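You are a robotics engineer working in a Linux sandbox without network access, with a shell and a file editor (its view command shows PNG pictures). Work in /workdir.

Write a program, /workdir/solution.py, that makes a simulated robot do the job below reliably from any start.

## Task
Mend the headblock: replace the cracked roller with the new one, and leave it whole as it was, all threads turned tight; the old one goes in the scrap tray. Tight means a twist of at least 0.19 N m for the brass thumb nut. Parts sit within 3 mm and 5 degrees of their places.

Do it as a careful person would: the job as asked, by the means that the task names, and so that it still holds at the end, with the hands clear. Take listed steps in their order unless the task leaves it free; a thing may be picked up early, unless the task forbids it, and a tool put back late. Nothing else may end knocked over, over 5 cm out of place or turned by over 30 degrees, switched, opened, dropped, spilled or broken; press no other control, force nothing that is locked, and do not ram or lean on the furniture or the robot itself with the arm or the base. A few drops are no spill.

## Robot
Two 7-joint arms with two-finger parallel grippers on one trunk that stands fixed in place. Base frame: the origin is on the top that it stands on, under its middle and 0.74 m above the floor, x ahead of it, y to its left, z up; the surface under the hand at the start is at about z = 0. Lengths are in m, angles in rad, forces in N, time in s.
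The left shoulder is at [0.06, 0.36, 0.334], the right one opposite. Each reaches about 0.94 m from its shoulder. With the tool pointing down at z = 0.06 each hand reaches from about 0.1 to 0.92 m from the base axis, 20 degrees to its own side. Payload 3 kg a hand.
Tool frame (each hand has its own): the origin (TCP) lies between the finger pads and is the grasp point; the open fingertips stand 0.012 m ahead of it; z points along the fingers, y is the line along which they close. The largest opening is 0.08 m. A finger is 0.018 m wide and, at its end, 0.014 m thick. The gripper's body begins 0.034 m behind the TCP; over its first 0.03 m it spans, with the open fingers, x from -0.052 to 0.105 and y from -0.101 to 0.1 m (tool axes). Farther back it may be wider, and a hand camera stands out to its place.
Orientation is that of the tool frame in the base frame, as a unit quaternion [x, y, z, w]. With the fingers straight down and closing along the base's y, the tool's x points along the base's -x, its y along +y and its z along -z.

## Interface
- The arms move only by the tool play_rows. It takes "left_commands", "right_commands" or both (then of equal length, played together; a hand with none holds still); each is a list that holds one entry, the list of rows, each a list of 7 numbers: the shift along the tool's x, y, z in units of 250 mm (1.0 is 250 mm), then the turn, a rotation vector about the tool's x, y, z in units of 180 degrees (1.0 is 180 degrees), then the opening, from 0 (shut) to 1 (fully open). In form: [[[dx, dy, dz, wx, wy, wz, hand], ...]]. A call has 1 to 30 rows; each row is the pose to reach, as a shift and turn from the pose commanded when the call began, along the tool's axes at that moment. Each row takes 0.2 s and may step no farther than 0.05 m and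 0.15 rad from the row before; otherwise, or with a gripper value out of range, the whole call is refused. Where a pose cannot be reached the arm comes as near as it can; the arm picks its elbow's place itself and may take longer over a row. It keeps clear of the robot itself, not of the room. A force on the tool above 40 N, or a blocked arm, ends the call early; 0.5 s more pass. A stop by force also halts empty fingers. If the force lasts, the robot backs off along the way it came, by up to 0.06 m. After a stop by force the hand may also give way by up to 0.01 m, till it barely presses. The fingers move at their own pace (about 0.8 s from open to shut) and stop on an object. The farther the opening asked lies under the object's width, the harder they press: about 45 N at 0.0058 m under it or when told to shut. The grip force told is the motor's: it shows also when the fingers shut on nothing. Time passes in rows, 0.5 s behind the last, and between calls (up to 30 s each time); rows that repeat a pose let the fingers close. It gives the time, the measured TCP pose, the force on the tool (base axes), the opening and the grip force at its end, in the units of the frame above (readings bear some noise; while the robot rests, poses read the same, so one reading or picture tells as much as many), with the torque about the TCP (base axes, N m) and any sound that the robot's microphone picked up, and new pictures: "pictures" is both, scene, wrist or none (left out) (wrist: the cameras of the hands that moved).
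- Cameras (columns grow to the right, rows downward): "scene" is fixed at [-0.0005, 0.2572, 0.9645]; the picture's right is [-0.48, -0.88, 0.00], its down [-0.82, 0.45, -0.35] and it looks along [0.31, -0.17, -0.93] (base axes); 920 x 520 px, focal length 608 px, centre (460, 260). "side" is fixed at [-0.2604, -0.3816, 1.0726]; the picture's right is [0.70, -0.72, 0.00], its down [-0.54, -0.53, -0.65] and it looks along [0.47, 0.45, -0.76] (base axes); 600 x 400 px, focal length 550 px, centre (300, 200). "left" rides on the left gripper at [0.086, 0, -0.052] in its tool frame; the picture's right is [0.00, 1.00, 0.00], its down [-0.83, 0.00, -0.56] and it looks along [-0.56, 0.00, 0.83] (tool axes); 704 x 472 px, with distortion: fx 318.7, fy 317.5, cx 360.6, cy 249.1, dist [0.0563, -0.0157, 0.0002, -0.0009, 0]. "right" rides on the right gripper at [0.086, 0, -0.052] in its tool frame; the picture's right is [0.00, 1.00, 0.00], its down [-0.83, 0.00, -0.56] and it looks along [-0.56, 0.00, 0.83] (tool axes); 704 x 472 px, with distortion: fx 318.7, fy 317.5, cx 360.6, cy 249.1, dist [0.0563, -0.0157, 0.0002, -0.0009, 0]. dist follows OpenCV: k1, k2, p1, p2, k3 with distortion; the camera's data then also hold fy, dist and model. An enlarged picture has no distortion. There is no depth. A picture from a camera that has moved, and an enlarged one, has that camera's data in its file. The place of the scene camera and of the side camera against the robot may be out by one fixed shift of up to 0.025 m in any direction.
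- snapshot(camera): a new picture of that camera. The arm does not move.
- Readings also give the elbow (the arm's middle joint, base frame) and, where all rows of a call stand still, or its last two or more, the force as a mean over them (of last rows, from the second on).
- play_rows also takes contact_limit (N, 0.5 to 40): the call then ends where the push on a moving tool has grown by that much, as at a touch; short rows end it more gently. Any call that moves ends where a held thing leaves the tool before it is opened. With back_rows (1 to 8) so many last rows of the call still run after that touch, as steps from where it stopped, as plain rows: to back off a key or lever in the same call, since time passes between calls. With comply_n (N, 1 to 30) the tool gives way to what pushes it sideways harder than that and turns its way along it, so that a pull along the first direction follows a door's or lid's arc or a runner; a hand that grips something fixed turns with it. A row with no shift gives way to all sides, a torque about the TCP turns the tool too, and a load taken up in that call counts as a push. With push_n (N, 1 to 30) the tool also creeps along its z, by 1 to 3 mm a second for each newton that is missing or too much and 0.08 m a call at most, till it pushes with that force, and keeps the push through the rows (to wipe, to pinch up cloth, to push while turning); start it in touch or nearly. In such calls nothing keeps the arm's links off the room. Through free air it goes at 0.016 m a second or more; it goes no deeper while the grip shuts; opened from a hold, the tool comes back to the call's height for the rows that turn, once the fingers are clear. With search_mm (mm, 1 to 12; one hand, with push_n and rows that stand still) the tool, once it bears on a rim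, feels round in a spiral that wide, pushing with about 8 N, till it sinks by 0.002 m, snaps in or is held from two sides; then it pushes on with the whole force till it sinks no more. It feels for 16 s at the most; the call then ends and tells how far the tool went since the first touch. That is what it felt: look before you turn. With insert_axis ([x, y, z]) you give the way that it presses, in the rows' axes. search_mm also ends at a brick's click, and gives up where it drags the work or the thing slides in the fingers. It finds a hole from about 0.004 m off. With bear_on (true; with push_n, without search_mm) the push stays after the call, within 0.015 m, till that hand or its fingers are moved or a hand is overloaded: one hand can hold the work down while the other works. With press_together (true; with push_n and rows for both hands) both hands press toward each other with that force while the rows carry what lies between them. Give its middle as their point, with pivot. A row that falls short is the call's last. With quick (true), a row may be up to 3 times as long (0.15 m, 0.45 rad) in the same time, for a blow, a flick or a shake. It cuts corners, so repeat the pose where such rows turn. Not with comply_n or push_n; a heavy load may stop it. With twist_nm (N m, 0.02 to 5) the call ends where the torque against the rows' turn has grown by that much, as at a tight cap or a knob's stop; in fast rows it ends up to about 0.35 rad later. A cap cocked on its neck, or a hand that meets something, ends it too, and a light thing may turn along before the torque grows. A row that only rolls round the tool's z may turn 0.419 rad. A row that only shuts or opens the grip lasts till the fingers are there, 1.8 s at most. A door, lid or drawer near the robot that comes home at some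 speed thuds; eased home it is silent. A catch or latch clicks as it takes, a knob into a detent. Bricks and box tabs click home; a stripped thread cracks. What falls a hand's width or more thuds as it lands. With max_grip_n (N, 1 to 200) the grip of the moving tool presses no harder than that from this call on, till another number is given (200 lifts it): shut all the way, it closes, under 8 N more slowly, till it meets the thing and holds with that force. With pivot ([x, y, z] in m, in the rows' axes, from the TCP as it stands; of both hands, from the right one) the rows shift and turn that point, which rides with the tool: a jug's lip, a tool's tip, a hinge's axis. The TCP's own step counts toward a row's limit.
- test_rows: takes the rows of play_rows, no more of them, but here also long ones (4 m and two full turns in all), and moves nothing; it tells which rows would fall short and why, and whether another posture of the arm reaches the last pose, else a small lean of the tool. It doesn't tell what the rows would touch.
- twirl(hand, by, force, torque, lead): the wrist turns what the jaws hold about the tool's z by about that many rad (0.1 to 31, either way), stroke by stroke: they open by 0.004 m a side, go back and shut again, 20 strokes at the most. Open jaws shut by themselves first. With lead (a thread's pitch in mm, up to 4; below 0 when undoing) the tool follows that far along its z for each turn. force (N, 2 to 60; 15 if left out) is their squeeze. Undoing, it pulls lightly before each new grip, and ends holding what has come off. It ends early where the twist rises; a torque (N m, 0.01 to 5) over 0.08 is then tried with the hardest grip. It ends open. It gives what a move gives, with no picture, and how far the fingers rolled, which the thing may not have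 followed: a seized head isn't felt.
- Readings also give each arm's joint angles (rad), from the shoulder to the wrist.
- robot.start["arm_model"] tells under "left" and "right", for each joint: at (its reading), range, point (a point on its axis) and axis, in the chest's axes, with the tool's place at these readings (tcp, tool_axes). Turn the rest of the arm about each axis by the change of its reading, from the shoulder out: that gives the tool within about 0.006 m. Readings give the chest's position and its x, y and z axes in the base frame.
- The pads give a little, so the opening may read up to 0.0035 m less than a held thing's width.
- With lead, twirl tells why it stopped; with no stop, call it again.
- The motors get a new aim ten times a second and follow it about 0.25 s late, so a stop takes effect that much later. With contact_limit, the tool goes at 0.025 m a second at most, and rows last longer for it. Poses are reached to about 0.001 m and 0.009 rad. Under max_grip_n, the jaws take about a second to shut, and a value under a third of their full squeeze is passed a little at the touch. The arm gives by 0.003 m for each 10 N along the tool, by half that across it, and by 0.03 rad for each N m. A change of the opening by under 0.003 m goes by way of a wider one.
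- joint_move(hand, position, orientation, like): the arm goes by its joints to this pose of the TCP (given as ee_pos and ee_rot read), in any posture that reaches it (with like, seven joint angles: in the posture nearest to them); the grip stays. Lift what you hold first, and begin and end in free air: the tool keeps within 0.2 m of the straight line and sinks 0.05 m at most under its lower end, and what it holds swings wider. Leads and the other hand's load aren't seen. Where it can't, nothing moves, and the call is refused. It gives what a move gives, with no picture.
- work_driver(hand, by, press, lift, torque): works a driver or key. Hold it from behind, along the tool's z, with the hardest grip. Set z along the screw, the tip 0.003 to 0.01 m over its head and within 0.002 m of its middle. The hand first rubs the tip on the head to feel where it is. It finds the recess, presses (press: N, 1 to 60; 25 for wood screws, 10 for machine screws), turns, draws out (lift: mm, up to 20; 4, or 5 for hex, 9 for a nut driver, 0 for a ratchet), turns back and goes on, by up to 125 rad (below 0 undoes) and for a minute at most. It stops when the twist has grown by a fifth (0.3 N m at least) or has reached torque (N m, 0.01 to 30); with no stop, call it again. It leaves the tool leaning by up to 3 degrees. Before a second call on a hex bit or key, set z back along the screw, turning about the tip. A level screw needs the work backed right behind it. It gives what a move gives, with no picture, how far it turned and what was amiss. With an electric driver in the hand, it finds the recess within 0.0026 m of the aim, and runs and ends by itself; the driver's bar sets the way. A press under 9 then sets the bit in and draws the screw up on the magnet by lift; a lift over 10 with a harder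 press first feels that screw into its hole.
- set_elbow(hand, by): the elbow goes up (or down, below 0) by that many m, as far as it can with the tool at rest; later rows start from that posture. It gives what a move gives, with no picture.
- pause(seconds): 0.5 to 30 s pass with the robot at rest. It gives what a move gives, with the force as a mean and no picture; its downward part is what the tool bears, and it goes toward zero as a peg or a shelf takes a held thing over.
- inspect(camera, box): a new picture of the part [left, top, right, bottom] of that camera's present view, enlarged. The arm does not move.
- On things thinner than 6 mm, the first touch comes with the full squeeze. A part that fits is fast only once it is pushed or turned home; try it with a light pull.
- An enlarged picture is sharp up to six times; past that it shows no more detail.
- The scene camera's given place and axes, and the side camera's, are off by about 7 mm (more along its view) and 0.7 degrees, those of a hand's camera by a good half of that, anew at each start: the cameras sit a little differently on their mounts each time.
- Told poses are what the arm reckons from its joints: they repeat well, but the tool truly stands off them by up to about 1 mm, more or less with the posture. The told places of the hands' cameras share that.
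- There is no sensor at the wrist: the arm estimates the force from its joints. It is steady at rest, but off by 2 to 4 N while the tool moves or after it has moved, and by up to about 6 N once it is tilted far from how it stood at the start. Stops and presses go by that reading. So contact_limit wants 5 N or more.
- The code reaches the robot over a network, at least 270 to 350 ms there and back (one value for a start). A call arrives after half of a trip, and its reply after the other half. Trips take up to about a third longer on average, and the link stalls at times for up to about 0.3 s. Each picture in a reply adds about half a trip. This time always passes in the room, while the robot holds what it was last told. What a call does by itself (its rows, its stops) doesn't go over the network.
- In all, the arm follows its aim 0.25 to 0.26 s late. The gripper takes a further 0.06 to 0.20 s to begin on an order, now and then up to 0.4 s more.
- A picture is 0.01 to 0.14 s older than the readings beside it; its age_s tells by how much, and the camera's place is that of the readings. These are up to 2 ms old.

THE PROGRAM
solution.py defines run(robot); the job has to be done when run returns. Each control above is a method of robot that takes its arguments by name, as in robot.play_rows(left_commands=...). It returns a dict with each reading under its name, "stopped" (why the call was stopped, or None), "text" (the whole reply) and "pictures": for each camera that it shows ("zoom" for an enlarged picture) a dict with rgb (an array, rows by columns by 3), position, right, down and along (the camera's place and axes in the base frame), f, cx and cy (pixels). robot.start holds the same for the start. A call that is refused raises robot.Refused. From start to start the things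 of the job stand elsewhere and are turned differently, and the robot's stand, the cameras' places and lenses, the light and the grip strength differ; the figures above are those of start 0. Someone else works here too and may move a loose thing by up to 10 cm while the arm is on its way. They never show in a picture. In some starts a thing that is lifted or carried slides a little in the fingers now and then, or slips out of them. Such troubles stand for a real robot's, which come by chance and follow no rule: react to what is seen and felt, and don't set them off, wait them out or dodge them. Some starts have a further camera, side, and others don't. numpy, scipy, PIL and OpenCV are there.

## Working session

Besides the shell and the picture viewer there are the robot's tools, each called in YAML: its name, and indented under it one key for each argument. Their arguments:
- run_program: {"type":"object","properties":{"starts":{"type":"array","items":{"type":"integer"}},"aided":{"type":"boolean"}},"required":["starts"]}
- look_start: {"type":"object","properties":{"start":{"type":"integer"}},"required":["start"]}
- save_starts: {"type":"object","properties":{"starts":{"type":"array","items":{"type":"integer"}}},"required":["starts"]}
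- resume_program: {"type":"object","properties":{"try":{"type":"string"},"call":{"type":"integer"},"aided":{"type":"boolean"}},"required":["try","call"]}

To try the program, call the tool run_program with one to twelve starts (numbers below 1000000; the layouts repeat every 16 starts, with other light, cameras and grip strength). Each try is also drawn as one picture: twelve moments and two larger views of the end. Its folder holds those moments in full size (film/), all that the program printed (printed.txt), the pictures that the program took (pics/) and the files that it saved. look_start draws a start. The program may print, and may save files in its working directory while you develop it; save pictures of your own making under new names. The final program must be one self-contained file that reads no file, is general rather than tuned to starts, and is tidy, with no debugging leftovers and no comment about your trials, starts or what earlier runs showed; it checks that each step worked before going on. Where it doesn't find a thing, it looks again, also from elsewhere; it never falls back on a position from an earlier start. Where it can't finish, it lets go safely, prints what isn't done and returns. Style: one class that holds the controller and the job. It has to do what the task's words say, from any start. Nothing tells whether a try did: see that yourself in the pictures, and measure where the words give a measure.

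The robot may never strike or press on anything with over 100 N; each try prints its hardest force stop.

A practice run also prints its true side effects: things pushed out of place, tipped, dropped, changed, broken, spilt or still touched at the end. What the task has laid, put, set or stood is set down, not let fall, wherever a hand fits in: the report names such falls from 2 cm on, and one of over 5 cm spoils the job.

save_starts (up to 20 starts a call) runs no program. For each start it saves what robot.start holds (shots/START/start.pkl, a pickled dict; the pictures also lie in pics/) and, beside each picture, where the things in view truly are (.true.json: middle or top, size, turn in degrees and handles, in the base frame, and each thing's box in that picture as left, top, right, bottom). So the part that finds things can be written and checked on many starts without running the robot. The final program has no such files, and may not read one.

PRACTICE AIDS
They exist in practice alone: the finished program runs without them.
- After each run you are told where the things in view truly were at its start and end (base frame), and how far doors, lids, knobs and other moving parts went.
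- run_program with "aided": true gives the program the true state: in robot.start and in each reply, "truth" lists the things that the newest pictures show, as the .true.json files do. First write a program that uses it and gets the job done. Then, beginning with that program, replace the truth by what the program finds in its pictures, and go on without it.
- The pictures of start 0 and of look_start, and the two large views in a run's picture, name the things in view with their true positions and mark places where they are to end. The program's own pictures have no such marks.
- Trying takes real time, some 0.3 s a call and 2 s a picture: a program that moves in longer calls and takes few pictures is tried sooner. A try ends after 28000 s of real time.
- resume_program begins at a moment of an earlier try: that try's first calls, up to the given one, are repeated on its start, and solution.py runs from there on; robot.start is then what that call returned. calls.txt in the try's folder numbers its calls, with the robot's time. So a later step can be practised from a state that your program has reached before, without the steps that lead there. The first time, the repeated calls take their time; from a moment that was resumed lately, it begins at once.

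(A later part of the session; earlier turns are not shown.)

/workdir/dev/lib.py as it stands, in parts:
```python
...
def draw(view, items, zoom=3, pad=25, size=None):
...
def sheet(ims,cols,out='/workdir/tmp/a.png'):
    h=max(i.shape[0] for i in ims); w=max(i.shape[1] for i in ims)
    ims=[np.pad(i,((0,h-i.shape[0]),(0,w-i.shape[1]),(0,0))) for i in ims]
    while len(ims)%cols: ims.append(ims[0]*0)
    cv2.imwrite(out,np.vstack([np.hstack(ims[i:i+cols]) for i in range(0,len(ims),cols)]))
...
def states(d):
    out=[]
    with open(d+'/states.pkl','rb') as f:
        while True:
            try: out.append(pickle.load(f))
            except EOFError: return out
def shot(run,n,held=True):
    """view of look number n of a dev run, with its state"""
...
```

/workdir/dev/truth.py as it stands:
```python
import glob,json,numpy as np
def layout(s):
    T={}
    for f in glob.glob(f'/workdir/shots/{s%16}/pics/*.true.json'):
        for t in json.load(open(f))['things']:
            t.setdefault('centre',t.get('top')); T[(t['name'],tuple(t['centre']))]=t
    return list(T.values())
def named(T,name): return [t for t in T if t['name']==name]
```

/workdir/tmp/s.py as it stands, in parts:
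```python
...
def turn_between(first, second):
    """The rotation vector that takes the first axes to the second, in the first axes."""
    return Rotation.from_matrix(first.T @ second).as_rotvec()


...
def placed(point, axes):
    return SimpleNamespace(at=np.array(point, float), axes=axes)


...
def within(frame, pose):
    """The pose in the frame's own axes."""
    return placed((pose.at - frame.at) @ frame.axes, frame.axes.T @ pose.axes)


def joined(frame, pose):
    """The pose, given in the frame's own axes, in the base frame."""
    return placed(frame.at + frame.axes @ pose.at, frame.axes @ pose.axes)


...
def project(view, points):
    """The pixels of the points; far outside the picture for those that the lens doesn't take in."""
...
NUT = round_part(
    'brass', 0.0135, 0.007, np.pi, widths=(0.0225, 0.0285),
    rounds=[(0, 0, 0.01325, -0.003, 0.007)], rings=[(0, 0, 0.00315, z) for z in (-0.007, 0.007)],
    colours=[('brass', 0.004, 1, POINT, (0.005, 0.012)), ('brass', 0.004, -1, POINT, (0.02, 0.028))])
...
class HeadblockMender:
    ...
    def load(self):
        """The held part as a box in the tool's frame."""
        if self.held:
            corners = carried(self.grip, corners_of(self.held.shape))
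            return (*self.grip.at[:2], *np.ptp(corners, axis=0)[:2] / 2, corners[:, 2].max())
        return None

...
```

```bash
cd /workdir && sed -n 420,850p dev/d_job.py
```

```text
    def free_places(self, shape):
        """Bare places near the headblock with room for the hand: (point, yaw, cost). The best one is kept for the cover."""
        feet = [disc(0.1, 0.1, *arm.points[0, :2]) for arm in self.arms.values()] + [disc(0.07, 0.1)]
        tops = np.vstack([self.tops()] + feet)
        if self.cover.seated and shape is not COVER:
            for point, yaw, _ in sorted(self.free_places(COVER), key=lambda place: place[2])[:1]:
                tops = np.vstack([tops, carried(placed(point, spun(yaw)), slab(0.094, 0.045, 0.01))])
        things, tall_things = cKDTree(tops[:, :2]), cKDTree(tops[tops[:, 2] > 0.035, :2])
        points = ROOM[10:54:2, 16:96:2, 0].reshape(-1, 3)
        shoulders = [apart(points, self.arms[hand].points[0]) for hand in (self.hand, OTHER[self.hand])]
        awkward = 0.03 * apart(points, self.block.at) + (0.2, 0.06) @ np.maximum(ROOM_TO_GRASP - np.array(shoulders), 0)
        spine = [(share * (shape.half[0] - shape.half[1]), 0, 0) for share in np.linspace(-1, 1, 7)]
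        spine += [(0, side * 0.02, 0) for side in (-1, 1)]
        body = [(0, -0.06, 0), (0, 0, 0), (0, 0.06, 0), (-0.06, 0, 0)]
        places = []
        for yaw in np.radians(np.arange(0, 360, 30)):
            room, hand_room = (tree.query((points[:, None] + offsets @ spun(yaw).T)[..., :2])[0].min(1) - radius
                               for tree, offsets, radius in ((things, spine, shape.half[1]), (tall_things, body, 0.055)))
            costs = awkward + 0.5 * np.maximum(0.03 - room, 0) + 0.5 * np.maximum(0.02 - hand_room, 0)
            costs[room < 0.008] = np.inf
            for _ in range(8):
                best = costs.argmin()
                if np.isfinite(costs[best]):
                    places.append((points[best], yaw, costs[best]))
                costs[apart(points, points[best]) < 0.05] = np.inf
        return places

    def put_down(self, places, costs, shade):
        """Sets the held part down at the best of the places (point, yaw, lean), if the ground there shows that shade.
        Tells whether it did; a place that is not free is noted as taken."""
        shape, tops = self.held.shape, self.tops()
        rests = [self.resting(*place) for place in places]
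        costs = [cost + 0.001 * abs(wrapped(place[1] - yaw_of(self.aim.axes))) for place, cost in zip(places, costs)]
        plans = self.plans([[raised(rest, 0.04), raised(rest, 0.004)] for rest in rests], costs, tops, 2 * shape.half[1] + 0.012)
        place = places[self.go(plans, tops).index]
        spot = placed(place[0], spun(place[1]))
        ground = carried(spot, slab(shape.half[0] + 0.004, shape.half[1] + 0.004, 0))
        for _ in range(3 if shows(self.look(), ground, shade) else 0):
            rest = self.resting(*place)
            self.shift(rest.at + 0.016 * UP, rest.axes)
            if self.lower(rest, 0.004, 0.003) < 0.003:
                self.release()
                self.shift(self.aim.at + 0.05 * UP)
                return True
            self.look()
        self.shift(at_height(self.aim.at, self.resting(*place).at[2] + 0.04))
        self.empty[over(ROOM[:, :, 0], shape, spot, 0.01), :2] = False
        return False

    def set_aside(self):
        part = self.held
        for _ in range(4):
            places = self.free_places(part.shape)
            if places and self.put_down([(point, yaw, 0.0) for point, yaw, _ in places], [cost for _, _, cost in places], 'table'):
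                return
        raise Trouble(f'there is no room for the {part.name}')

    def turn_over(self):
        """Passes the held part to the other hand, which takes it from the opposite side."""
        part, holder, posture = self.held, self.hand, np.array([0.9, -0.25, -0.5, 2.42, 1.7, 1.2, -0.7])
        self.shift(at_height(self.aim.at, 0.45))
        self.look()
        sideways = pointing_down(-self.arm.side * np.pi / 2, np.pi / 2) @ spun(-self.arm.side * np.pi / 4)
        if self.swing(placed([0.47, 0.0, 0.47], sideways), posture):
            pose, (beside, turn) = joined(self.measured(), self.grip), (0.03, 0.0) if part is self.cover else (0.0, np.pi / 2)
            take = min((joined(pose, placed((beside, 0, part.shape.half[2]), pointing_down(turn + way))) for way in (0, np.pi)),
                       key=lambda tool: tool.axes[0, 0])
            self.hand, self.held = OTHER[holder], None
            with suppress(Trouble):
                self.open_jaws(2 * part.shape.half[1] + 0.018)
                if self.swing(backed(take, 0.12), posture) and self.shift(backed(take, 0.03).at, take.axes) \
                        and self.shift(take.at, take.axes, 0.005, touching=True, contact_limit=8):
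                    self.shut_jaws(FIRM_GRIP)
                    if self.holds(part):
                        holder, self.grip = self.hand, within(self.measured(), pose)
            self.note('handover', holder, self.reading('gripper_width'), self.reading('wrist_force'))  # dev
            self.hand = OTHER[holder]
            with suppress(Trouble):
                self.open_jaws(2 * part.shape.half[1] + 0.018)
                self.shift(backed(self.aim, 0.12).at, step=0.02)
                self.change_hands()
            self.hand, self.held = holder, part
        self.look()

    def recover(self, part):
        """Finds a part that was lost. Unless it has come to rest in its place, it is stood upright on the table."""
        for _ in range(6):
            self.take_calibrated_hand()
            views = self.look_around(part.pose.at)
            if not self.find_fallen(part, views, part.pose.at, 0.15):
                self.search(part)
                continue
            off = part.pose.at - carried(self.block, part.seat)
            self.note('fallen', part.name, part.pose.at, 'tilt %.0f' % np.degrees(tilt_of(part.pose)), self.true(part, part.pose))  # dev
            if np.hypot(*off[:2]) < 0.004 and off[2] < 0.0028 + THREAD * (part.shape is NUT) and tilt_of(part.pose) < 0.1:
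                part.seated, part.proud = True, np.clip(off[2], 0, THREAD) * (part.shape is NUT)
            if part.seated or self.stands_well(part) or part is self.old_roller and self.in_scrap_tray():
                part.lost = False
                return
            self.choose_hand((part.pose.at, ROOM_TO_GRASP))
            self.fetch(part)
            self.lift()
            if is_upturned(part.pose):
                self.turn_over()
            self.set_aside()
            part.lost = True
        raise Trouble(f'the {part.name} does not stand upright')

    # ------------------------------------------------------------ threads

    def roll(self, turn, rise, **limits):
        """Turns the hand slowly about its own axis, anticlockwise from above; tells whether it got all the way."""
        count = int(np.ceil(abs(turn) / (0.16 if self.squeeze == LIGHT_GRIP else 0.11)))
        poses = [joined(self.aim, placed([0, 0, -share * rise], spun(-share * turn))) for share in np.arange(1, count + 1) / count]
        whole = self.play(poses, touching=True, **limits)
        if 'force' in (self.state['stopped'] or ''):
            raise Trouble('the arm met something')
        return whole

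    def regrip(self, turn, axis):
        """Lets go of the nut, turns the hand by that much about the stud's axis and takes the nut again."""
        nut, count = self.held, int(np.ceil(abs(turn) / 0.3))
        start = self.grasp_pose(nut, placed(at_height(axis, NUT_SEAT + nut.proud), np.eye(3)), yaw_of(self.aim.axes))
        poses = [placed(start.at, spun(share * turn) @ start.axes) for share in np.arange(count + 1) / count]
        self.play([self.aim] + poses + [poses[-1]] * 2, [0.037] * (count + 3) + [0.0], touching=True)
        self.note('regrip', self.reading('gripper_width'), self.measured().at, self.reading('wrist_force'), self.reading('wrist_torque')[2])  # dev
        if not self.holds(nut):
            raise Trouble('the fingers lost the nut')

    def proud_of(self, nut):
        """How far the nut in the fingers stands above its seat: as reckoned, unless it is plainly seen otherwise."""
        seen = joined(self.measured(), self.grip).at[2] - NUT_SEAT
        self.note('proud', seen * 1e3, nut.proud * 1e3)  # dev
        return nut.proud if abs(seen - nut.proud) < 0.0025 else seen

    def comes_away(self, nut):
        """Raises the nut a little, if it looks undone, and tells whether the cover stays behind."""
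        start, cover = self.aim, self.measure(self.cover, [self.look()], 0.002)
        if self.proud_of(nut) < THREAD:
            return False
        self.shut_jaws(FIRM_GRIP)
        risen = self.shift(start.at + 0.005 * UP, step=0.003, touching=True, contact_limit=9)
        stayed = fit([self.look()], COVER, cover, [0.0005] * 3 + [0] * 3)
        self.note('away', risen, 'q %.2f -> %.2f' % (cover.quality, stayed.quality), (stayed.at - cover.at) * 1e3, self.reading('wrist_force'))  # dev
        if risen and stayed.quality > 0.6 * cover.quality and stayed.at[2] < cover.at[2] + 0.0015:
            return True
        self.shift(start.at, step=0.003, touching=True)
        return False

    def unscrew(self, nut):
        """Undoes the nut, stroke by stroke, and ends holding it just over its thread. While a nut
        runs free it is held lightly, so that the arm isn't tied stiffly to the headblock."""
        swing = self.fetch(nut, strokes=1)
        axis, undone = self.aim.at, self.proud_of(nut)
        for _ in range(int(3 * THREAD / PITCH * 2 * np.pi / swing)):
            tight = undone < 0.0002
            turn = min(swing, np.pi / 2) if tight else swing
            rise = PITCH * turn / (2 * np.pi)
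            self.shut_jaws(HARD_GRIP if tight else LIGHT_GRIP)
            if not self.roll(turn, np.clip(THREAD - undone, 0, rise)):
                raise Trouble('the nut does not turn')
            undone += rise
            nut.proud = np.clip(undone, 0, THREAD)
            if undone > THREAD + 0.0009:
                if self.comes_away(nut):
                    return
                undone = nut.proud = np.clip(self.proud_of(nut), 0, THREAD - 0.0005)
            self.regrip(-turn, axis)
        raise Trouble('the nut does not come off')

    def screw_tight(self, nut):
        """Turns the nut down until it is tight: the twist stays high, or the nut's corners force the jaws apart."""
        swing = self.fetch(nut, strokes=-1)
        axis, height, left = self.aim.at, self.proud_of(nut), swing
        if height > THREAD + 0.003:
            nut.seated, nut.proud = False, THREAD
            raise Trouble('the nut is not on its thread')
        idle, twists, narrowest = [self.reading('wrist_torque')[2]], None, self.reading('gripper_width')
        while height > -0.003:
            nut.proud = np.clip(height, 0, THREAD)
            if left < 0.04:
                self.regrip(swing, axis)
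                idle.append(self.reading('wrist_torque')[2])
                left = swing
            before, feeling = yaw_of(self.aim.axes), twists is not None
            self.shut_jaws(FIRM_GRIP if feeling or height < 0.001 else LIGHT_GRIP)
            turn = min(left, 0.06) if feeling else left
            drop = min(nut.proud, PITCH * turn / (2 * np.pi))
            whole = self.roll(-turn, -drop, **({} if feeling else {'twist_nm': 0.26}))
            if not whole:
                turn = np.clip((before - yaw_of(self.aim.axes) + 0.1) % (2 * np.pi) - 0.1, 0, turn)
            left, height = left - turn, height - PITCH * turn / (2 * np.pi)
            twist, width = self.reading('wrist_torque')[2] - np.median(idle), self.reading('gripper_width')
            self.note('turn', whole, 'h %.2f' % (height * 1e3), 'twist %.2f' % twist, 'base %.2f' % np.median(idle), feeling, width, self.reading('wrist_force'), [(t['centre'][2], t['yaw']) for t in self.state.get('truth', []) if 'nut' in t['name']])  # dev
            narrowest = min(narrowest, width)
            if feeling or not whole or twist > 0.26:
                twists = (twists or []) + [twist]
                if len(twists) > 2 and np.mean(twists[-3:]) > (0.2 if width > narrowest + 0.0007 else 0.33):
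                    nut.proud = 0.0
                    return
                if len(twists) > 5 and np.mean(twists[-6:]) < 0.08:
                    twists = None
        self.release()
        nut.seated, nut.lost = False, True
        raise Trouble('the nut does not get tight')

    # ------------------------------------------------------------ putting parts on their pins

    def look_beside_cover(self):
        """A view of the open headblock past the cover in the hand."""
        tool = self.tool_for(self.seat_of(self.cover))
        poses = [[placed(at_height(tool.at, height) + aside * tool.axes[:, 1], tool.axes)]
                 for aside in (-0.1, 0.1) for height in (0.12, 0.15)]
        tops = self.tops()
        self.go(self.plans(poses, [0, 0.003] * 2, tops, 0.05), tops)
        return self.look()

    def hover_over_seat(self, part):
        """Brings the held part over its seat. Returns the pose that it is to have there, measured afresh."""
        for _ in range(4):
            views = [self.look_beside_cover()] if part is self.cover else []
            if views and not self.find_block(views):
                break
            planned, seat = self.block, self.seat_of(part)
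            yaws = [bearing_of(seat)] if part is self.cover else self.yaws_for(part, seat, True)
            tool, _ = self.approach([self.tool_for(placed(seat.at, spun(yaw))) for yaw in yaws], part, 0.05)
            yaw = bearing_of(joined(tool, self.grip))
            views.append(self.look())
            if not self.find_block(views, 0.003 if part is self.cover else 0.14):
                break
            turn = wrapped(bearing_of(self.block) - bearing_of(planned))
            if apart(self.block.at, planned.at) > 0.008 or abs(turn) > 0.1:
                continue
            seat = self.seat_of(part)
            if part.shape is not NUT:
                return seat if part is self.cover else placed(seat.at, spun(yaw + turn))
            stud = refined(views, STUD, placed(at_height(seat.at, 0), np.eye(3)), 0.0015)
            self.note('stud', 'q %.2f' % stud.quality, stud.at, (stud.at - seat.at)[:2] * 1e3)  # dev
            return placed(at_height(stud.at if stud.quality > 0.4 else seat.at, seat.at[2]), spun(yaw))
        raise Trouble(f'the seat of the {part.name} does not show')

    def mount_part(self, part):
        """Lowers the held part over its pin or pins, feeling round for them if it catches, and lets go of it there."""
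        def gap():
            return joined(self.measured(), self.grip).at[2] - seat.at[2]

        pin = {NUT_SEAT: 0.0065, COVER_SEAT: 0.016, ROLLER_SEAT: 0.026}[part.seat[2]]
        for _ in range(3):
            seat = self.hover_over_seat(part)
            goal = self.tool_for(seat)
            self.shift(goal.at + (pin + 0.01) * UP, goal.axes)
            if self.lower(goal, 0.004, 0.003) > 0.002:
                self.look()
                if 0.002 < gap() < pin + 0.004:
                    self.play([self.aim] * 2, touching=True, push_n=6, search_mm=4)
                    self.aims[self.hand] = self.measured()
                    self.look()
                    self.note('felt', 'gap %.1f' % (gap() * 1e3), (self.measured().at - goal.at) * 1e3)  # dev
            if abs(gap()) < 0.0032:
                self.record()  # dev
                self.release(0.008)
                part.seated = True
                return
            self.shift(at_height(self.aim.at, goal.at[2] + pin + 0.015), step=0.008, touching=True)
        raise Trouble(f'the {part.name} does not go on')

    def check_seated(self, part):
        """Backs away from the part and makes sure by eye that it sits on its seat."""
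        views = []
        for rise in (0.04, 0.08):
            self.shift(self.aim.at + rise * UP)
            views.append(self.look())
        seat = self.seat_of(part)
        found = refined(views, part.shape, seat, 0.002, 0.003, 0.01 * (part is self.cover), 0.02)
        self.note('seated', part.name, 'q %.2f' % found.quality, (found.at - seat.at) * 1e3, 'tilt %.1f' % np.degrees(tilt_of(found)), self.true(part, found))  # dev
        if found.quality < 0.4 or abs(found.at[2] - seat.at[2]) > 0.0028:
            part.pose, part.seated, part.lost = seat, False, True
            raise Trouble(f'the {part.name} does not sit right')

    # ------------------------------------------------------------ the steps of the job

    def seat_place(self, part):
        return self.seat_of(part).at, ROOM_TO_TURN if part.shape is NUT else ROOM_TO_GRASP

    def choose_hand(self, *places):
        """Goes on with the arm that lies better for the places."""
        if self.ease(OTHER[self.hand], places) > self.ease(self.hand, places):
            self.change_hands()
        if self.hand not in self.calibrated:
            self.calibrate_camera()

    def take_calibrated_hand(self):
        if self.hand not in self.calibrated:
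            self.change_hands()

    def take_off(self, part):
        if part.seated:
            self.choose_hand(self.seat_place(part))
            self.unscrew(part) if part.shape is NUT else self.fetch(part)
            self.lift()
            self.set_aside()

    def find_open_block(self):
        if not self.find_block([self.look_down_on(self.block.at, 0.18)]):
            self.search(self.old_roller)

    def find_scrap_tray(self):
        """Finds the scrap tray; returns a view of it from above."""
        for stations in (None,) if self.held else (None, STATIONS, MORE_STATIONS):
            if stations:
                self.survey(stations)
            if self.scrap_tray:
                view = self.look_down_on(self.scrap_tray.at, 0.18)
                found = self.sight([view], SCRAP_TRAY, self.scrap_tray.at, 0.14, np.radians(np.arange(0, 180, 8)), 0.2)
                if found and found[0].colour > 0.5:
                    unmoved = refined([view], SCRAP_TRAY, self.scrap_tray, 0.003, turn=0.02)
                    self.scrap_tray = max(found[0], unmoved, key=lambda pose: pose.support)
                    return view
        raise Trouble('the scrap tray is not to be seen')

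    def in_scrap_tray(self):
        pose = self.old_roller.pose
        return self.scrap_tray and over(pose.at, SCRAP_TRAY, self.scrap_tray, -0.008) and pose.at[2] < 0.026

    def is_scrapped(self):
        """Looks into the scrap tray; tells whether the cracked roller lies in it."""
        roller, views = self.old_roller, [self.find_scrap_tray()]
        if roller.seated:
            return False
        found = self.find_upright(roller, views, self.scrap_tray.at, 0.06) or self.find_fallen(roller, views, self.scrap_tray.at, 0.06)
        return found and self.in_scrap_tray()

    def scrap_old_roller(self):
        if self.is_scrapped():
            return
        self.choose_hand((self.pose_of(self.old_roller).at, ROOM_TO_GRASP), (self.scrap_tray.at, ROOM_TO_LEAN))
        self.fetch(self.old_roller)
        self.lift()
        spots = np.array([(x, y, TRAY_FLOOR) for x, y in ((0, 0), (-0.02, 0), (0.02, 0), (0, -0.015), (0, 0.015))])
        for _ in range(3):
            places = [(spot, yaw, lean) for spot in carried(self.scrap_tray, spots)
                      for yaw in np.radians(np.arange(0, 360, 30)) for lean in (0, 0.2, 0.4)]
            costs = [0.1 * apart(spot, self.scrap_tray.at) + 0.02 * lean for spot, _, lean in places]
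            if self.put_down(places, costs, 'red'):
                break
            self.find_scrap_tray()
        if self.held or not self.is_scrapped():
            raise Trouble('the cracked roller is not in the scrap tray')

    def put_on(self, part):
        """Puts a part on its seat. One that only a leaning hand can reach is first moved to a freer place."""
        if part.seated:
            return
        for last_chance in (False, False, True):
            self.choose_hand((part.pose.at, ROOM_TO_GRASP), self.seat_place(part))
            self.fetch(part)
            self.lift()
            if last_chance or abs(lean_of(self.aim.axes)) < 0.1:
                break
            self.set_aside()
        self.mount_part(part)
        if part.shape is not NUT:
            self.check_seated(part)

    def do_up(self, nut):
        self.put_on(nut)
        self.choose_hand(self.seat_place(nut))
        self.screw_tight(nut)
        self.release()
        self.check_seated(nut)

    def let_go(self):
        """Sets down what the hand carries, away from where the trouble arose, and gets the hand clear."""
        with suppress(Trouble):
            if self.held and not self.held.seated:
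                self.shift(self.aim.at + 0.03 * UP, step=0.005, contact_limit=9)
                self.empty[apart(ROOM[:, :, 0], self.aim.at) < 0.05, :2] = False
                self.set_aside()
        with suppress(Trouble):
            if part := self.held:
                if not part.seated:
                    self.lower(placed(at_height(self.aim.at, FINGERTIP), self.aim.axes))
                self.release()
                part.lost = not part.seated
        for _ in range(3):
            if self.reading('finger_force') > 5 and self.reading('gripper_width') > 0.003:
                with suppress(Trouble):
                    self.open_jaws(self.reading('gripper_width') + 0.01)
        with suppress(Trouble):
            self.shift(at_height(self.aim.at, max(self.aim.at[2], 0.16)))

    def attempt(self, name, step, *arguments):
        """Looks over the table, as things may have been moved, and does a step; after a trouble it starts afresh.
        Tells whether the step got done."""
        for troubles in range(8):
            try:
                self.note('STEP', name)  # dev
                if step != self.prepare:
                    self.take_calibrated_hand()
                    self.survey()
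                    if troubles:
                        self.find_block(self.views, 0.25)
                for part in self.parts:
                    if part.lost:
                        self.recover(part)
                step(*arguments)
                self.shunned = None
                return True
            except Trouble as trouble:
                print(f'{name}: {trouble}.')
                self.note('TROUBLE', trouble)  # dev
                self.shunned = self.hand if isinstance(trouble, NoWay) else None
                self.let_go()
        return False

    def mend(self):
        steps = [('find the headblock', self.prepare),
                 ('take off the first nut', self.take_off, self.nuts[0]),
                 ('take off the second nut', self.take_off, self.nuts[1]),
                 ('take off the cover', self.take_off, self.cover),
                 ('look into the headblock', self.find_open_block),
                 ('put the cracked roller in the scrap tray', self.scrap_old_roller),
                 ('put the new roller on', self.put_on, self.new_roller),
                 ('put the cover on', self.put_on, self.cover),
                 ('do up the first nut', self.do_up, self.nuts[0]),
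                 ('do up the second nut', self.do_up, self.nuts[1]),
                 ('see that the cracked roller is still in the tray', self.scrap_old_roller)]
        while steps and self.attempt(*steps[0]):
            steps.pop(0)
        self.let_go()
        print('Not done: ' + '; '.join(step[0] for step in steps) if steps else 'The headblock is mended.')
```

```bash
cd /workdir && cat dev/off.py; ls runs/052_start244/pics | sed -n 1,5p; ls runs/052_start244/pics | wc -l; grep -n "def in_fingers" -A32 dev/b_vision.py; cat dev/mont.py
```

```text
# offline controller from a recorded state
exec(open('/workdir/dev/lib.py').read())
exec(compile(open('/workdir/solution.py').read(),'solution.py','exec'))
def mender(run,n,layout=None):
    S=states('/workdir/runs/'+run); st=[s for s in S if s['shot']==n][0]
    m=HeadblockMender.__new__(HeadblockMender); m.__dict__.update(st)
    m.empty=np.unpackbits(st['empty'])[:ROOM[...,0].size].reshape(ROOM.shape[:3]).astype(bool)
    lay=int(run.split('start')[1])%16
    start=pickle.load(open(f'/workdir/shots/{lay}/start.pkl','rb'))
    m.arms={h:read_arm(start,h) for h in SIDE}
    for p in m.parts: p.shape={'nut':NUT,'cover':COVER,'cracked roller':OLD_ROLLER,'new roller':NEW_ROLLER}[p.name]
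    m.note=lambda *a: print(*a); m.record=lambda: None
    return m
def plot(m,extra=(),size=1.0):
    im=np.full((int(700*size),int(1100*size),3),255,np.uint8)
    px=lambda p:(int((0.58-p[1])*1000*size),int((0.66-p[0])*1000*size))
    for p in m.tops(): c=int(max(0,220-p[2]*2500)); cv2.circle(im,px(p),max(1,int(3*size)),(c,c,c),-1)
    for a in m.arms.values(): cv2.circle(im,px(a.points[0]),int(100*size),(255,0,0),1)
    for pts,col in extra: cv2.polylines(im,[np.array([px(p) for p in pts])],True,col,1)
    return im
000_left.json
000_left.png
000_right.json
000_right.png
000_scene.json
268
218:def in_fingers(view, shape, tool, grip):
219-    """The pose of a held part, which may have slid along the fingers or tipped between them since it had that grip."""
220-    spreads, spans = (0.0006, 0.0003, 0.003, 0.002, 0.04, 0.008), (0.001, 0, 0.003, 0, 0.6 * shape.wobble, 0)
221-    best = fit([view], shape, joined(tool, grip), spreads, tool.axes)
222-    steps = min(round(0.5 / shape.wobble), 4)
223-    for tip in sorted(np.arange(-steps, steps + 1) * shape.wobble, key=abs):
224-        for slide in (0, 0.005, 0.01, -0.005) if best.quality < 0.75 - 0.3 * abs(tip) else ():
225-            guess = joined(tool, placed(grip.at + (0, 0, slide), turned([0, tip, 0]) @ grip.axes))
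226-            found = fit([view], shape, sweep([view], shape, guess, spans, tool.axes), spreads, tool.axes)
227-            best = found if found.quality > best.quality + 0.03 else best
228-    return best
229-
230-
231-def calibrate(views, shape, guesses):
232-    """Corrects the views' mount so that the shape, guessed in each view, stands on the table in one place in all."""
233-    pose, mount = placed(at_height(guesses[0].at, 0), guesses[0].axes), views[0].mount
234-    scales = np.array([0.01] * 3 + [0.006] * 3 + [0.02, 0.02, 0, 0, 0, 0.1])
235-    away = np.concatenate([mount / scales[:6], np.zeros(6)])
236-    from_eye = [within(eye_of(view), fit([view], shape, guess, [0.005] * 3 + [0.02] * 3, rounds=6))
237-                for view, guess in zip(views, guesses)]
238-    for rough in (True, True, False, False, False, False):
239-        owns = [joined(eye_of(view), own) if rough else pose for view, own in zip(views, from_eye)]
240-        probes = [(found, own) for view, own in zip(views, owns) if (found := probe(view, shape, own, 4))]
241-        offsets, firm = np.hstack([matched(found) for found, _ in probes])
242-        offsets += np.concatenate([found.by_pose @ gap_between(pose, own) for found, own in probes])
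243-        rates = np.vstack([np.hstack([found.by_mount, found.by_pose]) for found, _ in probes]) * scales
244-        step = np.zeros(12)
245-        for width in (30, 8, 4, 2, 1) if rough else (1, 0.8, 0.8):
246-            weights = 0.2 * firm / (1 + ((offsets - rates @ step) / width) ** 2)
247-            step = np.linalg.solve(rates.T * weights @ rates + np.eye(12), rates.T * weights @ offsets - away)
248-        away += step
249-        mount += (step * scales)[:6]
250-        pose = nudged(pose, (step * scales)[6:])
import sys, cv2, numpy as np
# usage: mont.py out cols scale files...
out, cols, sc = sys.argv[1], int(sys.argv[2]), float(sys.argv[3])
ims = []
for f in sys.argv[4:]:
    im = cv2.imread(f); im = cv2.resize(im, None, fx=sc, fy=sc, interpolation=cv2.INTER_AREA)
    cv2.putText(im, '/'.join(f.split('/')[-3::2])[-32:], (4, 14), 0, 0.45, (0, 255, 255), 1); ims.append(im)
H = max(i.shape[0] for i in ims); W = max(i.shape[1] for i in ims)
rows = (len(ims)+cols-1)//cols
M = np.zeros((rows*H, cols*W, 3), np.uint8)
for k, im in enumerate(ims): M[k//cols*H:k//cols*H+im.shape[0], k%cols*W:k%cols*W+im.shape[1]] = im
cv2.imwrite(out, M)
```

```bash
cd /workdir && cat dev/lib.py | head -71; cat > tmp/v1.py <<'E'
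exec(open('dev/off.py').read())
ims=[]
for n in (79,80,81,82,84,96):
    v=shot('052_start244',n); 
    print(n,type(v))
    break
E
python3 tmp/v1.py
```

```text
import sys,pickle,glob,json,time
sys.path.insert(0,'/workdir/dev')
from truth import *
for _f in ('a_geom','b_vision'):
    exec(compile(open(f'/workdir/dev/{_f}.py').read(),_f+'.py','exec'))
np.set_printoptions(precision=4,suppress=True,linewidth=170)
def load(f):
    if f.endswith('.pkl'): return pickle.load(open(f,'rb'))
    p=json.load(open(f[:-4]+'.json')); p['rgb']=cv2.imread(f)[...,::-1].copy(); return p
def draw(view, items, zoom=3, pad=25, size=None):
    eye=eye_of(view); P=[]
    for shape,pose in items:
        p,_=edges_of(shape,(eye.at-pose.at)@pose.axes); P.append(project(view,carried(pose,p)))
    P=np.vstack(P); H,W=view.clear.shape; P=P[(P>0).all(1)&(P<[W,H]).all(1)]
    if not len(P): return np.zeros((size or 50,size or 50,3),np.uint8)
    lo=np.maximum(P.min(0)-pad,0).astype(int); hi=np.minimum(P.max(0)+pad,[W,H]).astype(int)
    im=(view.rgb*(0.6+0.4*view.clear[...,None]))[lo[1]:hi[1],lo[0]:hi[0],::-1].astype(np.uint8)
    if size: zoom=size/max(im.shape[:2])
    im=cv2.resize(im,None,fx=zoom,fy=zoom,interpolation=cv2.INTER_CUBIC)
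    for x,y in (P-lo+.5)*zoom-.5: cv2.circle(im,(int(round(x*8)),int(round(y*8))),8,(255,0,255),-1,cv2.LINE_AA,3)
    if size:
        o=np.zeros((size,size,3),np.uint8); im=im[:size,:size]; o[:im.shape[0],:im.shape[1]]=im; im=o
    return im
def sheet(ims,cols,out='/workdir/tmp/a.png'):
    h=max(i.shape[0] for i in ims); w=max(i.shape[1] for i in ims)
    ims=[np.pad(i,((0,h-i.shape[0]),(0,w-i.shape[1]),(0,0))) for i in ims]
    while len(ims)%cols: ims.append(ims[0]*0)
    cv2.imwrite(out,np.vstack([np.hstack(ims[i:i+cols]) for i in range(0,len(ims),cols)]))
def shp(**k): return shaped(**k)
def response(views, shape, poses):
    """mean contrast exactly on the model's edges"""
    tot=[]
    for v,p in zip(views,poses if isinstance(poses,list) else [poses]*len(views)):
        f=probe(v,shape,p,0)
        if f: tot.append(firmness(f.contrast[:,0]).mean()+0.002*f.change[:,0].mean())
    return np.mean(tot) if tot else 0
def tune(views, make, x0, steps, poses):
    from scipy.optimize import minimize
    x0=np.array(x0,float); steps=np.array(steps,float)
    r=minimize(lambda d:-response(views,make(*(x0+d*steps)),poses),np.zeros(len(x0)),method='Nelder-Mead',options=dict(initial_simplex=np.vstack([np.zeros(len(x0)),np.eye(len(x0))]),xatol=.02,fatol=1e-4))
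    return (x0+r.x*steps),-r.fun
def mk(f,mount,opening=.08):
    p=load(f); v=view_of(p,mount)
    if 'ee' in p:
        tool=placed(p['ee'][0],Rotation.from_quat(p['ee'][1]).as_matrix())
        for side in (-1,1): hide(v,carried(tool,finger_corners(opening,side)))
    return v
def states(d):
    out=[]
    with open(d+'/states.pkl','rb') as f:
        while True:
            try: out.append(pickle.load(f))
            except EOFError: return out
def shot(run,n,held=True):
    """view of look number n of a dev run, with its state"""
    d='/workdir/runs/'+run
    S=[s for s in states(d)]; seen={}
    for s in S: seen.setdefault(s['shot'],s)
    st=seen[n]; files=[f for f in sorted(glob.glob(d+'/pics/*_right.png')+glob.glob(d+'/pics/*_left.png'),key=lambda f:int(f.split('/')[-1].split('_')[0])) if '/000_' not in f]; h=st['hand']
    v=view_of(load(files[n-max(seen)-1]),S[-1]['mounts'][h] if 'mounts' in st else S[-1]['mount']); r=st['state']
    v.tool=placed(r[h+'_ee_pos'],Rotation.from_quat(r[h+'_ee_rot']).as_matrix()); v.st=SimpleNamespace(**st); v.file=files[n-max(seen)-1]
    for side in (-1,1): hide(v,carried(v.tool,finger_corners(r[h+'_gripper_width'],side)))
    return v
def looks(run,pattern):
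    """numbers of the looks after which a log line matches"""
    import re; out=[]; n=0
    for l in open('/workdir/runs/'+run+'/log.txt'):
        w=l.split()
        if len(w)>2 and w[1]=='look': n=int(w[2])
        if re.search(pattern,l): out.append(n)
    return out
79 <class 'types.SimpleNamespace'>
```

```bash
cd /workdir && cat > tmp/v1.py <<'E'
exec(open('dev/off.py').read())
ims=[]
for n in (79,80,81,82,84,96):
    v=shot('052_start244',n)
    im=v.rgb[...,::-1].astype(np.uint8)
    if n in (80,81,82):
        pose=joined(v.tool,v.st.grip)
        ims.append(draw(v,[(NUT,pose)],pad=50,size=420))
    else:
        c=project(v,np.array([[0.342,0.067,0.07]]) if n>82 else np.array([[0.38,-0.2513,0.007]]))[0].astype(int)
        x0,y0=max(c[0]-70,0),max(c[1]-70,0)
        ims.append(cv2.resize(im[y0:y0+140,x0:x0+140],(420,420),interpolation=cv2.INTER_CUBIC))
sheet(ims,3)
E
python3 tmp/v1.py
```

```text
(no output)
```

View /workdir/tmp/a.png

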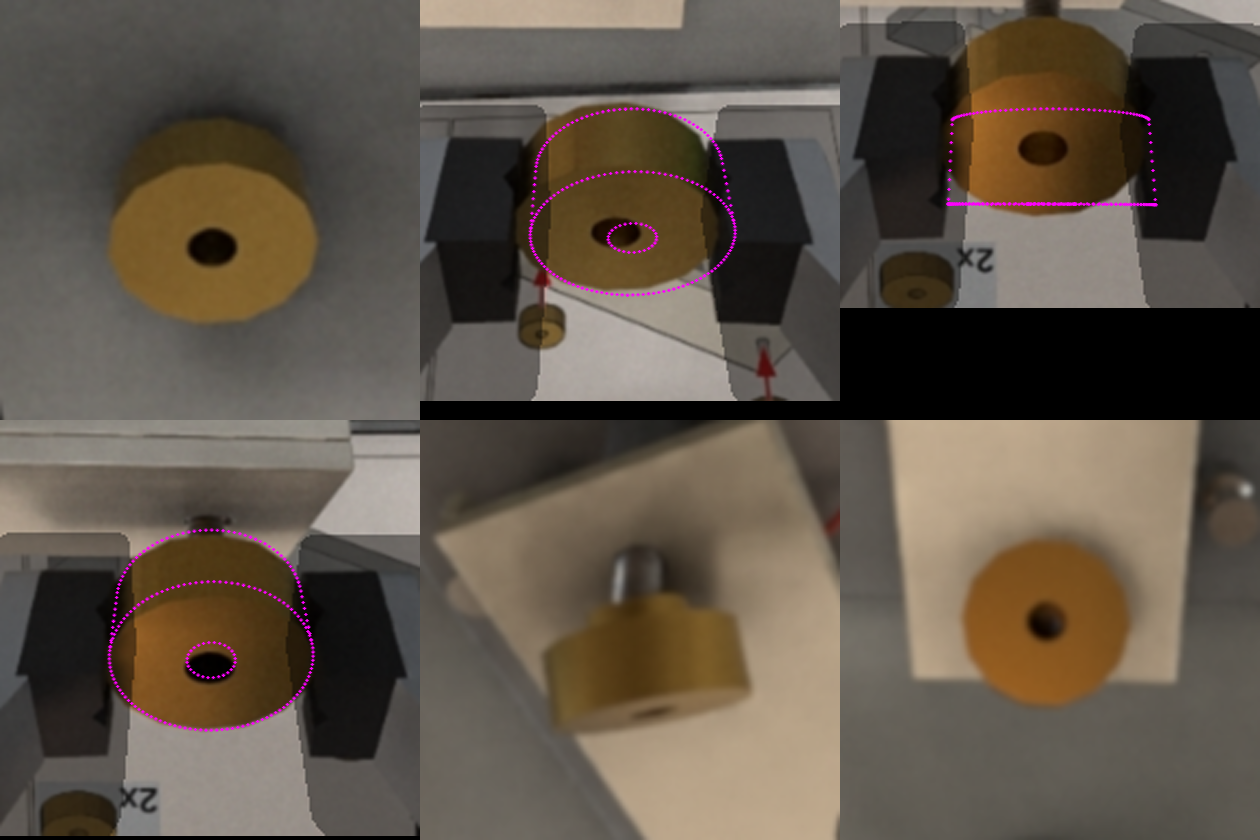

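```bash
cd /workdir && cat > tmp/v1.py <<'E'
exec(open('dev/off.py').read())
ims=[]
for n in (29,31,80,81,82,106):
    v=shot('052_start244',n)
    p=json.load(open(v.file[:-4]+'.json'))
    eye=within(v.tool,placed(p['position'],np.array([p['right'],p['down'],p['along']]).T))
    print(n,v.file,p.get('age_s'),eye.at,Rotation.from_matrix(eye.axes).as_rotvec(), v.st.state['time_s'], v.st.state['left_ee_rot'])
    ims.append(cv2.resize(v.rgb[170:330,240:480,::-1].astype(np.uint8),None,fx=1.75,fy=1.75,interpolation=cv2.INTER_CUBIC))
sheet(ims,3)
E
python3 tmp/v1.py
```

```text
29 /workdir/runs/052_start244/pics/177_left.png 0.042 [ 0.0881 -0.0001 -0.0498] [-0.4669 -0.4678  1.5193] 399.6 [-0.558, 0.83, -0.001, -0.001]
31 /workdir/runs/052_start244/pics/184_left.png 0.033 [ 0.0877 -0.0007 -0.0501] [-0.4686 -0.4682  1.5197] 409.3 [-0.003, 1.0, 0.001, 0.001]
80 /workdir/runs/052_start244/pics/376_left.png 0.023 [ 0.0876 -0.0017 -0.0496] [-0.4701 -0.4668  1.5188] 688.7 [-0.006, 1.0, -0.002, 0.0]
81 /workdir/runs/052_start244/pics/379_left.png 0.018 [ 0.0883 -0.0006 -0.0502] [-0.4685 -0.469   1.518 ] 695.3 [-0.008, 0.967, 0.004, 0.256]
82 /workdir/runs/052_start244/pics/381_left.png 0.021 [ 0.088  -0.0004 -0.0505] [-0.4684 -0.4675  1.5177] 703.5 [-0.008, 0.966, 0.002, 0.257]
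106 /workdir/runs/052_start244/pics/474_left.png 0.044 [ 0.0874  0.0006 -0.0502] [-0.4674 -0.4669  1.518 ] 854.5 [0.261, 0.965, -0.001, 0.002]
```

View /workdir/tmp/a.png

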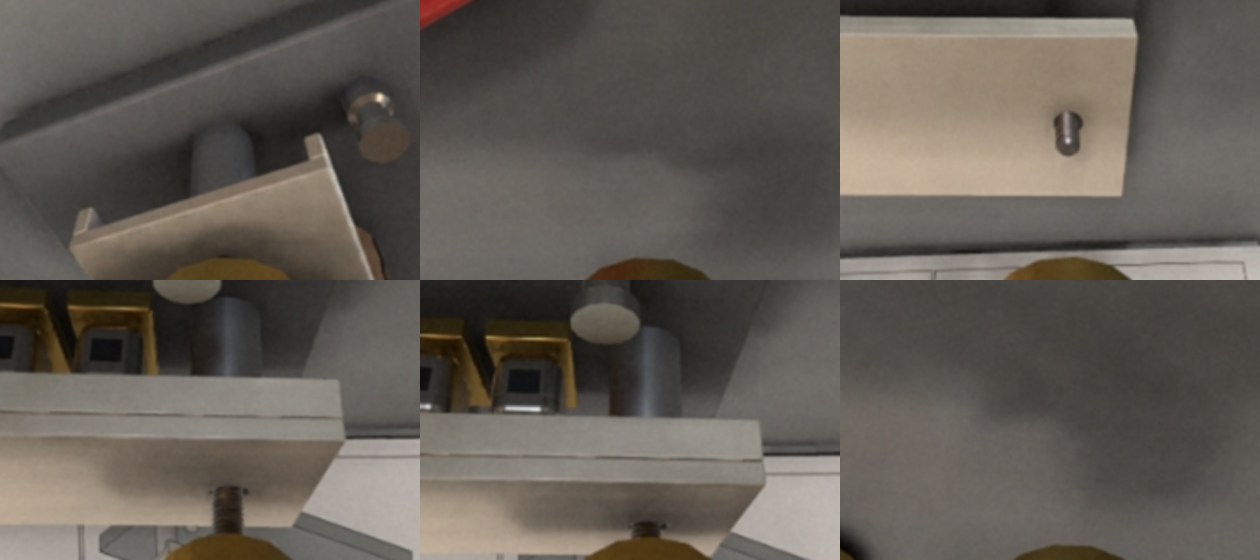

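```bash
cd /workdir && sed -n 1,135p dev/c_motion.py; grep -n "def view_of" -A22 dev/b_vision.py; sed -n 374,378p runs/052_start244/calls.txt | cut -c1-250
```

```text
# ---------------------------------------------------------------- the controller and the job

PITCH = 0.001
THREAD = 0.0058
LIGHT_GRIP, FIRM_GRIP, HARD_GRIP = 14, 38, 48
ROOM_TO_TURN, ROOM_TO_GRASP, ROOM_TO_LEAN = 0.42, 0.34, 0.3
LEANS = (0.0, -0.16, -0.32, -0.46, -0.57, 0.32)
TABLE, TABLE_REACH = np.array([0.33, 0.03, 0.0]), (0.33, 0.55)
STATIONS = [((0.28, 0.05, 0.36), 0, 20), ((0.3, -0.15, 0.42), 90, 30), ((0.3, 0.12, 0.4), 90, 10)]
MORE_STATIONS = [((0.28, 0.2, 0.34), 45, 10), ((0.34, 0.05, 0.36), 170, 15), ((0.32, -0.18, 0.36), 10, 20)]
CALIBRATION_STATIONS = [(0, 0.21, 0), (0, 0.125, 0.025), (60, 0.15, 0), (120, 0.14, 0.01), (180, 0.125, 0.025), (180, 0.2, 0)]


class Trouble(Exception):
    """A step could not be done."""


class NoWay(Trouble):
    """The robot can't bring the hand where it is wanted."""


def part(name, shape, seat, seated=True):
    """A part of the job. On its seat (in the headblock's frame) it may stand proud; off it, it has a pose or is lost."""
    return SimpleNamespace(name=name, shape=shape, seat=seat, seated=seated, proud=0.0, pose=None, lost=False)


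class HeadblockMender:
    def __init__(self, robot):
        self.robot = robot
        self.state = robot.start
        self.arms = {hand: read_arm(robot.start, hand) for hand in SIDE}
        self.aims = {hand: self.measured(hand) for hand in SIDE}
        self.doubt = {hand: 1.0 for hand in SIDE}
        self.openings = {hand: FULL_OPENING for hand in SIDE}
        self.hand = 'right'
        self.mounts = {hand: np.zeros(6) for hand in SIDE}
        self.calibrated = set()
        self.shunned = None
        self.views = []
        self.bumps = np.zeros((0, 3))
        self.empty = np.zeros(ROOM.shape[:3], bool)
        self.block = self.leaflet = self.scrap_tray = self.spares_tray = None
        self.nuts = [part('nut', NUT, stud + NUT_SEAT * UP) for stud in STUDS]
        self.cover = part('cover', COVER, COVER_SEAT * UP)
        self.old_roller = part('cracked roller', OLD_ROLLER, SPINDLE + ROLLER_SEAT * UP)
        self.new_roller = part('new roller', NEW_ROLLER, SPINDLE + ROLLER_SEAT * UP, seated=False)
        self.parts = self.nuts + [self.cover, self.old_roller, self.new_roller]
        self.cover_bearing = 0.0
        self.held = self.grip = self.squeeze = None

    # ------------------------------------------------------------ readings and rows

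    def call(self, control, **arguments):
        try:
            reply = getattr(self.robot, control)(**arguments)
        except self.robot.Refused as refusal:
            self.note('REFUSAL', control, refusal)  # dev
            raise NoWay(f'the robot refuses ({refusal})') from refusal
        if 'left_ee_pos' in reply:
            self.state = reply
        return reply

    def reading(self, name, hand=None):
        return np.array(self.state[f'{hand or self.hand}_{name}'])

    def measured(self, hand=None):
        return placed(self.reading('ee_pos', hand), Rotation.from_quat(self.reading('ee_rot', hand)).as_matrix())

    @property
    def aim(self):
        """The pose last commanded, which the rows of the next call start from."""
        return self.aims[self.hand]

    @property
    def arm(self):
        return self.arms[self.hand]

    def rows(self, poses, openings):
        rows, last = [], np.zeros(3)
        for pose, opening in zip(poses, openings):
            turn = turn_between(self.aim.axes, pose.axes)
            the_long_way = turn * (1 - 2 * np.pi / max(np.linalg.norm(turn), 1e-6))
            last = turn if np.linalg.norm(turn - last) < np.pi else the_long_way
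            rows.append([*((pose.at - self.aim.at) @ self.aim.axes / 0.25), *(last / np.pi), opening / FULL_OPENING])
        return [np.array(rows).tolist()]

    def play(self, poses, openings=None, touching=False, **limits):
        """Plays the poses; tells whether the tool got to the last one. A stop that no limit asked for is a trouble."""
        openings = openings or [self.openings[self.hand]] * len(poses)
        for first in range(0, len(poses), 30):
            batch, grips = poses[first:first + 30], openings[first:first + 30]
            start = self.aim
            reply = self.call('play_rows', **{f'{self.hand}_commands': self.rows(batch, grips)}, **limits)
            self.openings[self.hand] = grips[-1]
            end, now = batch[-1], self.measured()
            off = turn_between(end.axes, now.axes)
            if reply['stopped'] or np.linalg.norm(now.at - end.at) > 0.005 or np.linalg.norm(off) > 0.05:
                self.note('stop', reply['stopped'], now.at, end.at, self.reading('wrist_force'))  # dev
                way = end.at - start.at
                if 'contact_limit' in limits and self.still_held():
                    now = placed(start.at + way * ((now.at - start.at) @ way) / (way @ way), end.axes)
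                self.aims[self.hand], self.doubt[self.hand] = now, 1.0
                self.check_hold()
                if reply['stopped'] and not limits:
                    raise Trouble('the arm met something')
                return False
            self.doubt[self.hand] += 0.01 + (np.linalg.norm(end.at - start.at) / 0.2) ** 2
            gain = 0.0 if touching else self.doubt[self.hand] / (self.doubt[self.hand] + 1)
            self.doubt[self.hand] *= 1 - gain
            self.aims[self.hand] = placed(end.at + gain * (now.at - end.at), end.axes @ turned(min(gain, 0.25) * off))
            self.check_hold()
        return True

    def holds(self, part):
        return part.shape.widths[0] < self.reading('gripper_width') < part.shape.widths[1]

    def still_held(self):
        return not self.held or self.reading('gripper_width') > self.held.shape.widths[0] - 0.003

    def check_hold(self):
        if not self.still_held():
            part, self.held = self.held, None
            part.lost = not part.seated
            last = joined(self.measured(), self.grip)
            part.pose = placed(at_height(last.at, part.shape.half[2]), spun(bearing_of(last)))
            raise Trouble(f'the {part.name} slipped out of the fingers')

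    @property
    def load(self):
        """The held part as a box in the tool's frame."""
        if self.held:
            corners = carried(self.grip, corners_of(self.held.shape))
            return (*self.grip.at[:2], *np.ptp(corners, axis=0)[:2] / 2, corners[:, 2].max())
        return None

26:def view_of(picture, mount):
27-    """A picture with its camera. The error of the mount (turn, shift) is shared by all views of a hand."""
28-    rgb = cv2.GaussianBlur(picture['rgb'].astype(np.float32), (0, 0), 0.7)
29-    axes = Rotation.from_matrix(np.array([picture[name] for name in ('right', 'down', 'along')]).T).as_matrix()
30-    return SimpleNamespace(
31-        rgb=rgb, told=placed(picture['position'], axes), mount=mount, shades=shades_of(rgb),
32-        focal=np.array([picture['f'], picture.get('fy', picture['f'])]),
33-        middle=np.array([picture['cx'], picture['cy']]), lens=np.array(picture.get('dist', np.zeros(5))),
34-        clear=np.ones(rgb.shape[:2], np.float32))
35-
36-
37-def eye_of(view):
38-    return placed(view.told.at + view.told.axes @ view.mount[3:], view.told.axes @ turned(view.mount[:3]))
39-
40-
41-def project(view, points):
42-    """The pixels of the points; far outside the picture for those that the lens doesn't take in."""
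43-    eye = eye_of(view)
44-    local = (points - eye.at) @ eye.axes
45-    x, y = np.moveaxis(local[..., :2] / np.maximum(local[..., 2:], 1e-4), -1, 0)
46-    k1, k2, p1, p2, k3 = view.lens
47-    square = np.minimum(x * x + y * y, 2.5)
48-    radial = 1 + square * (k1 + square * (k2 + square * k3))
374 765.1 s test_rows
375 767.4 s play_rows
376 767.7 s snapshot
377 770.2 s test_rows
378 772.4 s play_rows
```

```bash
cd /workdir && cat > tmp/v2.py <<'E'
exec(open('dev/off.py').read())
def stats(run):
    d='/workdir/runs/'+run
    S=states(d); seen={}
    for s in S: seen.setdefault(s['shot'],s)
    files=[f for f in sorted(glob.glob(d+'/pics/*_right.json')+glob.glob(d+'/pics/*_left.json'),key=lambda f:int(f.split('/')[-1].split('_')[0])) if '/000_' not in f]
    out={'left':[],'right':[]}
    for n,st in seen.items():
        h=st['hand']; p=json.load(open(files[n-max(seen)-1])); r=st['state']
        tool=placed(r[h+'_ee_pos'],Rotation.from_quat(r[h+'_ee_rot']).as_matrix())
        eye=within(tool,placed(p['position'],Rotation.from_matrix(np.array([p['right'],p['down'],p['along']]).T).as_matrix()))
        out[h].append((n,eye,st['held'] is not None, st['aims'][h], tool, p))
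    for h,l in out.items():
        if not l: continue
        A=np.array([e.at for _,e,*_ in l]); med=np.median(A,0); D=(A-med)*1e3
        R=np.array([turn_between(l[0][1].axes,e.axes) for _,e,*_ in l]); R-=np.median(R,0)
        print(run,h,len(l),'med',med,'sd',D.std(0),'max',abs(D).max(0),'rot sd deg',np.degrees(R.std(0)), 'held big', [(n,D[i].round(1)) for i,(n,e,hd,*_) in enumerate(l) if hd and np.linalg.norm(D[i])>0.9])
for r in ('052_start244','052_start238','052_start247','052_start241'): stats(r)
st=pickle.load(open('shots/100/start.pkl','rb'))
for h in ('left','right'):
    p=st['pictures'][h]; tool=placed(st[h+'_ee_pos'],Rotation.from_quat(st[h+'_ee_rot']).as_matrix())
    print(within(tool,placed(p['position'],np.array([p['right'],p['down'],p['along']]).T)).at, p['position'], p['right'], st[h+'_ee_pos'],st[h+'_ee_rot'])
E
python3 tmp/v2.py
```

```text
052_start244 left 68 med [ 0.0872 -0.0001 -0.0501] sd [0.4669 0.3884 0.3094] max [1.2705 1.6501 0.9908] rot sd deg [0.0887 0.1058 0.097 ] held big [(29, array([ 0.9, -0. ,  0.3])), (48, array([0.1, 0.9, 0.7])), (80, array([ 0.4, -1.7,  0.5])), (81, array([ 1.1, -0.5, -0.1])), (82, array([ 0.8, -0.3, -0.4]))]
052_start244 right 62 med [ 0.0861  0.     -0.0526] sd [0.5414 0.4714 0.313 ] max [1.3157 0.9473 1.0016] rot sd deg [0.1018 0.0945 0.1056] held big [(16, array([0.7, 0.7, 0.3]))]
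052_start238 right 92 med [ 0.0868 -0.0004 -0.0525] sd [0.5751 0.5446 0.341 ] max [1.6921 1.4252 0.858 ] rot sd deg [0.0958 0.0866 0.0951] held big [(15, array([-1.1,  0.8, -0.2])), (16, array([-1.1,  0.9,  0.1])), (23, array([-1.1,  0.9, -0.4])), (24, array([-0.9,  0.7,  0.1])), (25, array([-0.9, -0.7, -0.3])), (42, array([-0.1,  1. , -0.4]))]
052_start247 right 90 med [ 0.0866 -0.0004 -0.0524] sd [0.4826 0.4478 0.2805] max [1.3026 1.4461 0.7832] rot sd deg [0.0944 0.0854 0.1219] held big [(23, array([-0.3,  1.4, -0.2])), (24, array([-0.3,  1.3, -0.1])), (49, array([-0.7,  0.5, -0.4])), (50, array([-0.8,  0.7, -0.2])), (51, array([-1.1,  0.6, -0. ]))]
052_start241 right 95 med [ 0.0863 -0.0003 -0.0525] sd [0.5169 0.5545 0.3512] max [1.1144 1.4567 1.3328] rot sd deg [0.0841 0.0988 0.1075] held big [(16, array([0. , 1.2, 0.3])), (17, array([-0.8,  0.9,  0.3])), (23, array([-0.2,  1.4, -0.3])), (24, array([-0.4,  0.7, -1.2])), (64, array([0.3, 0.9, 0.5]))]
[ 0.0867  0.0003 -0.0511] [0.44   0.19   0.3364] [ 0.001   1.     -0.0003] [0.5268, 0.1895, 0.2855] [0.001, 1.0, 0.0, 0.001]
[ 0.0867 -0.0004 -0.0525] [ 0.5181 -0.3105  0.3154] [0.0007 1.     0.0005] [0.6049, -0.3101, 0.2631] [0.0, 1.0, 0.0, 0.001]
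```

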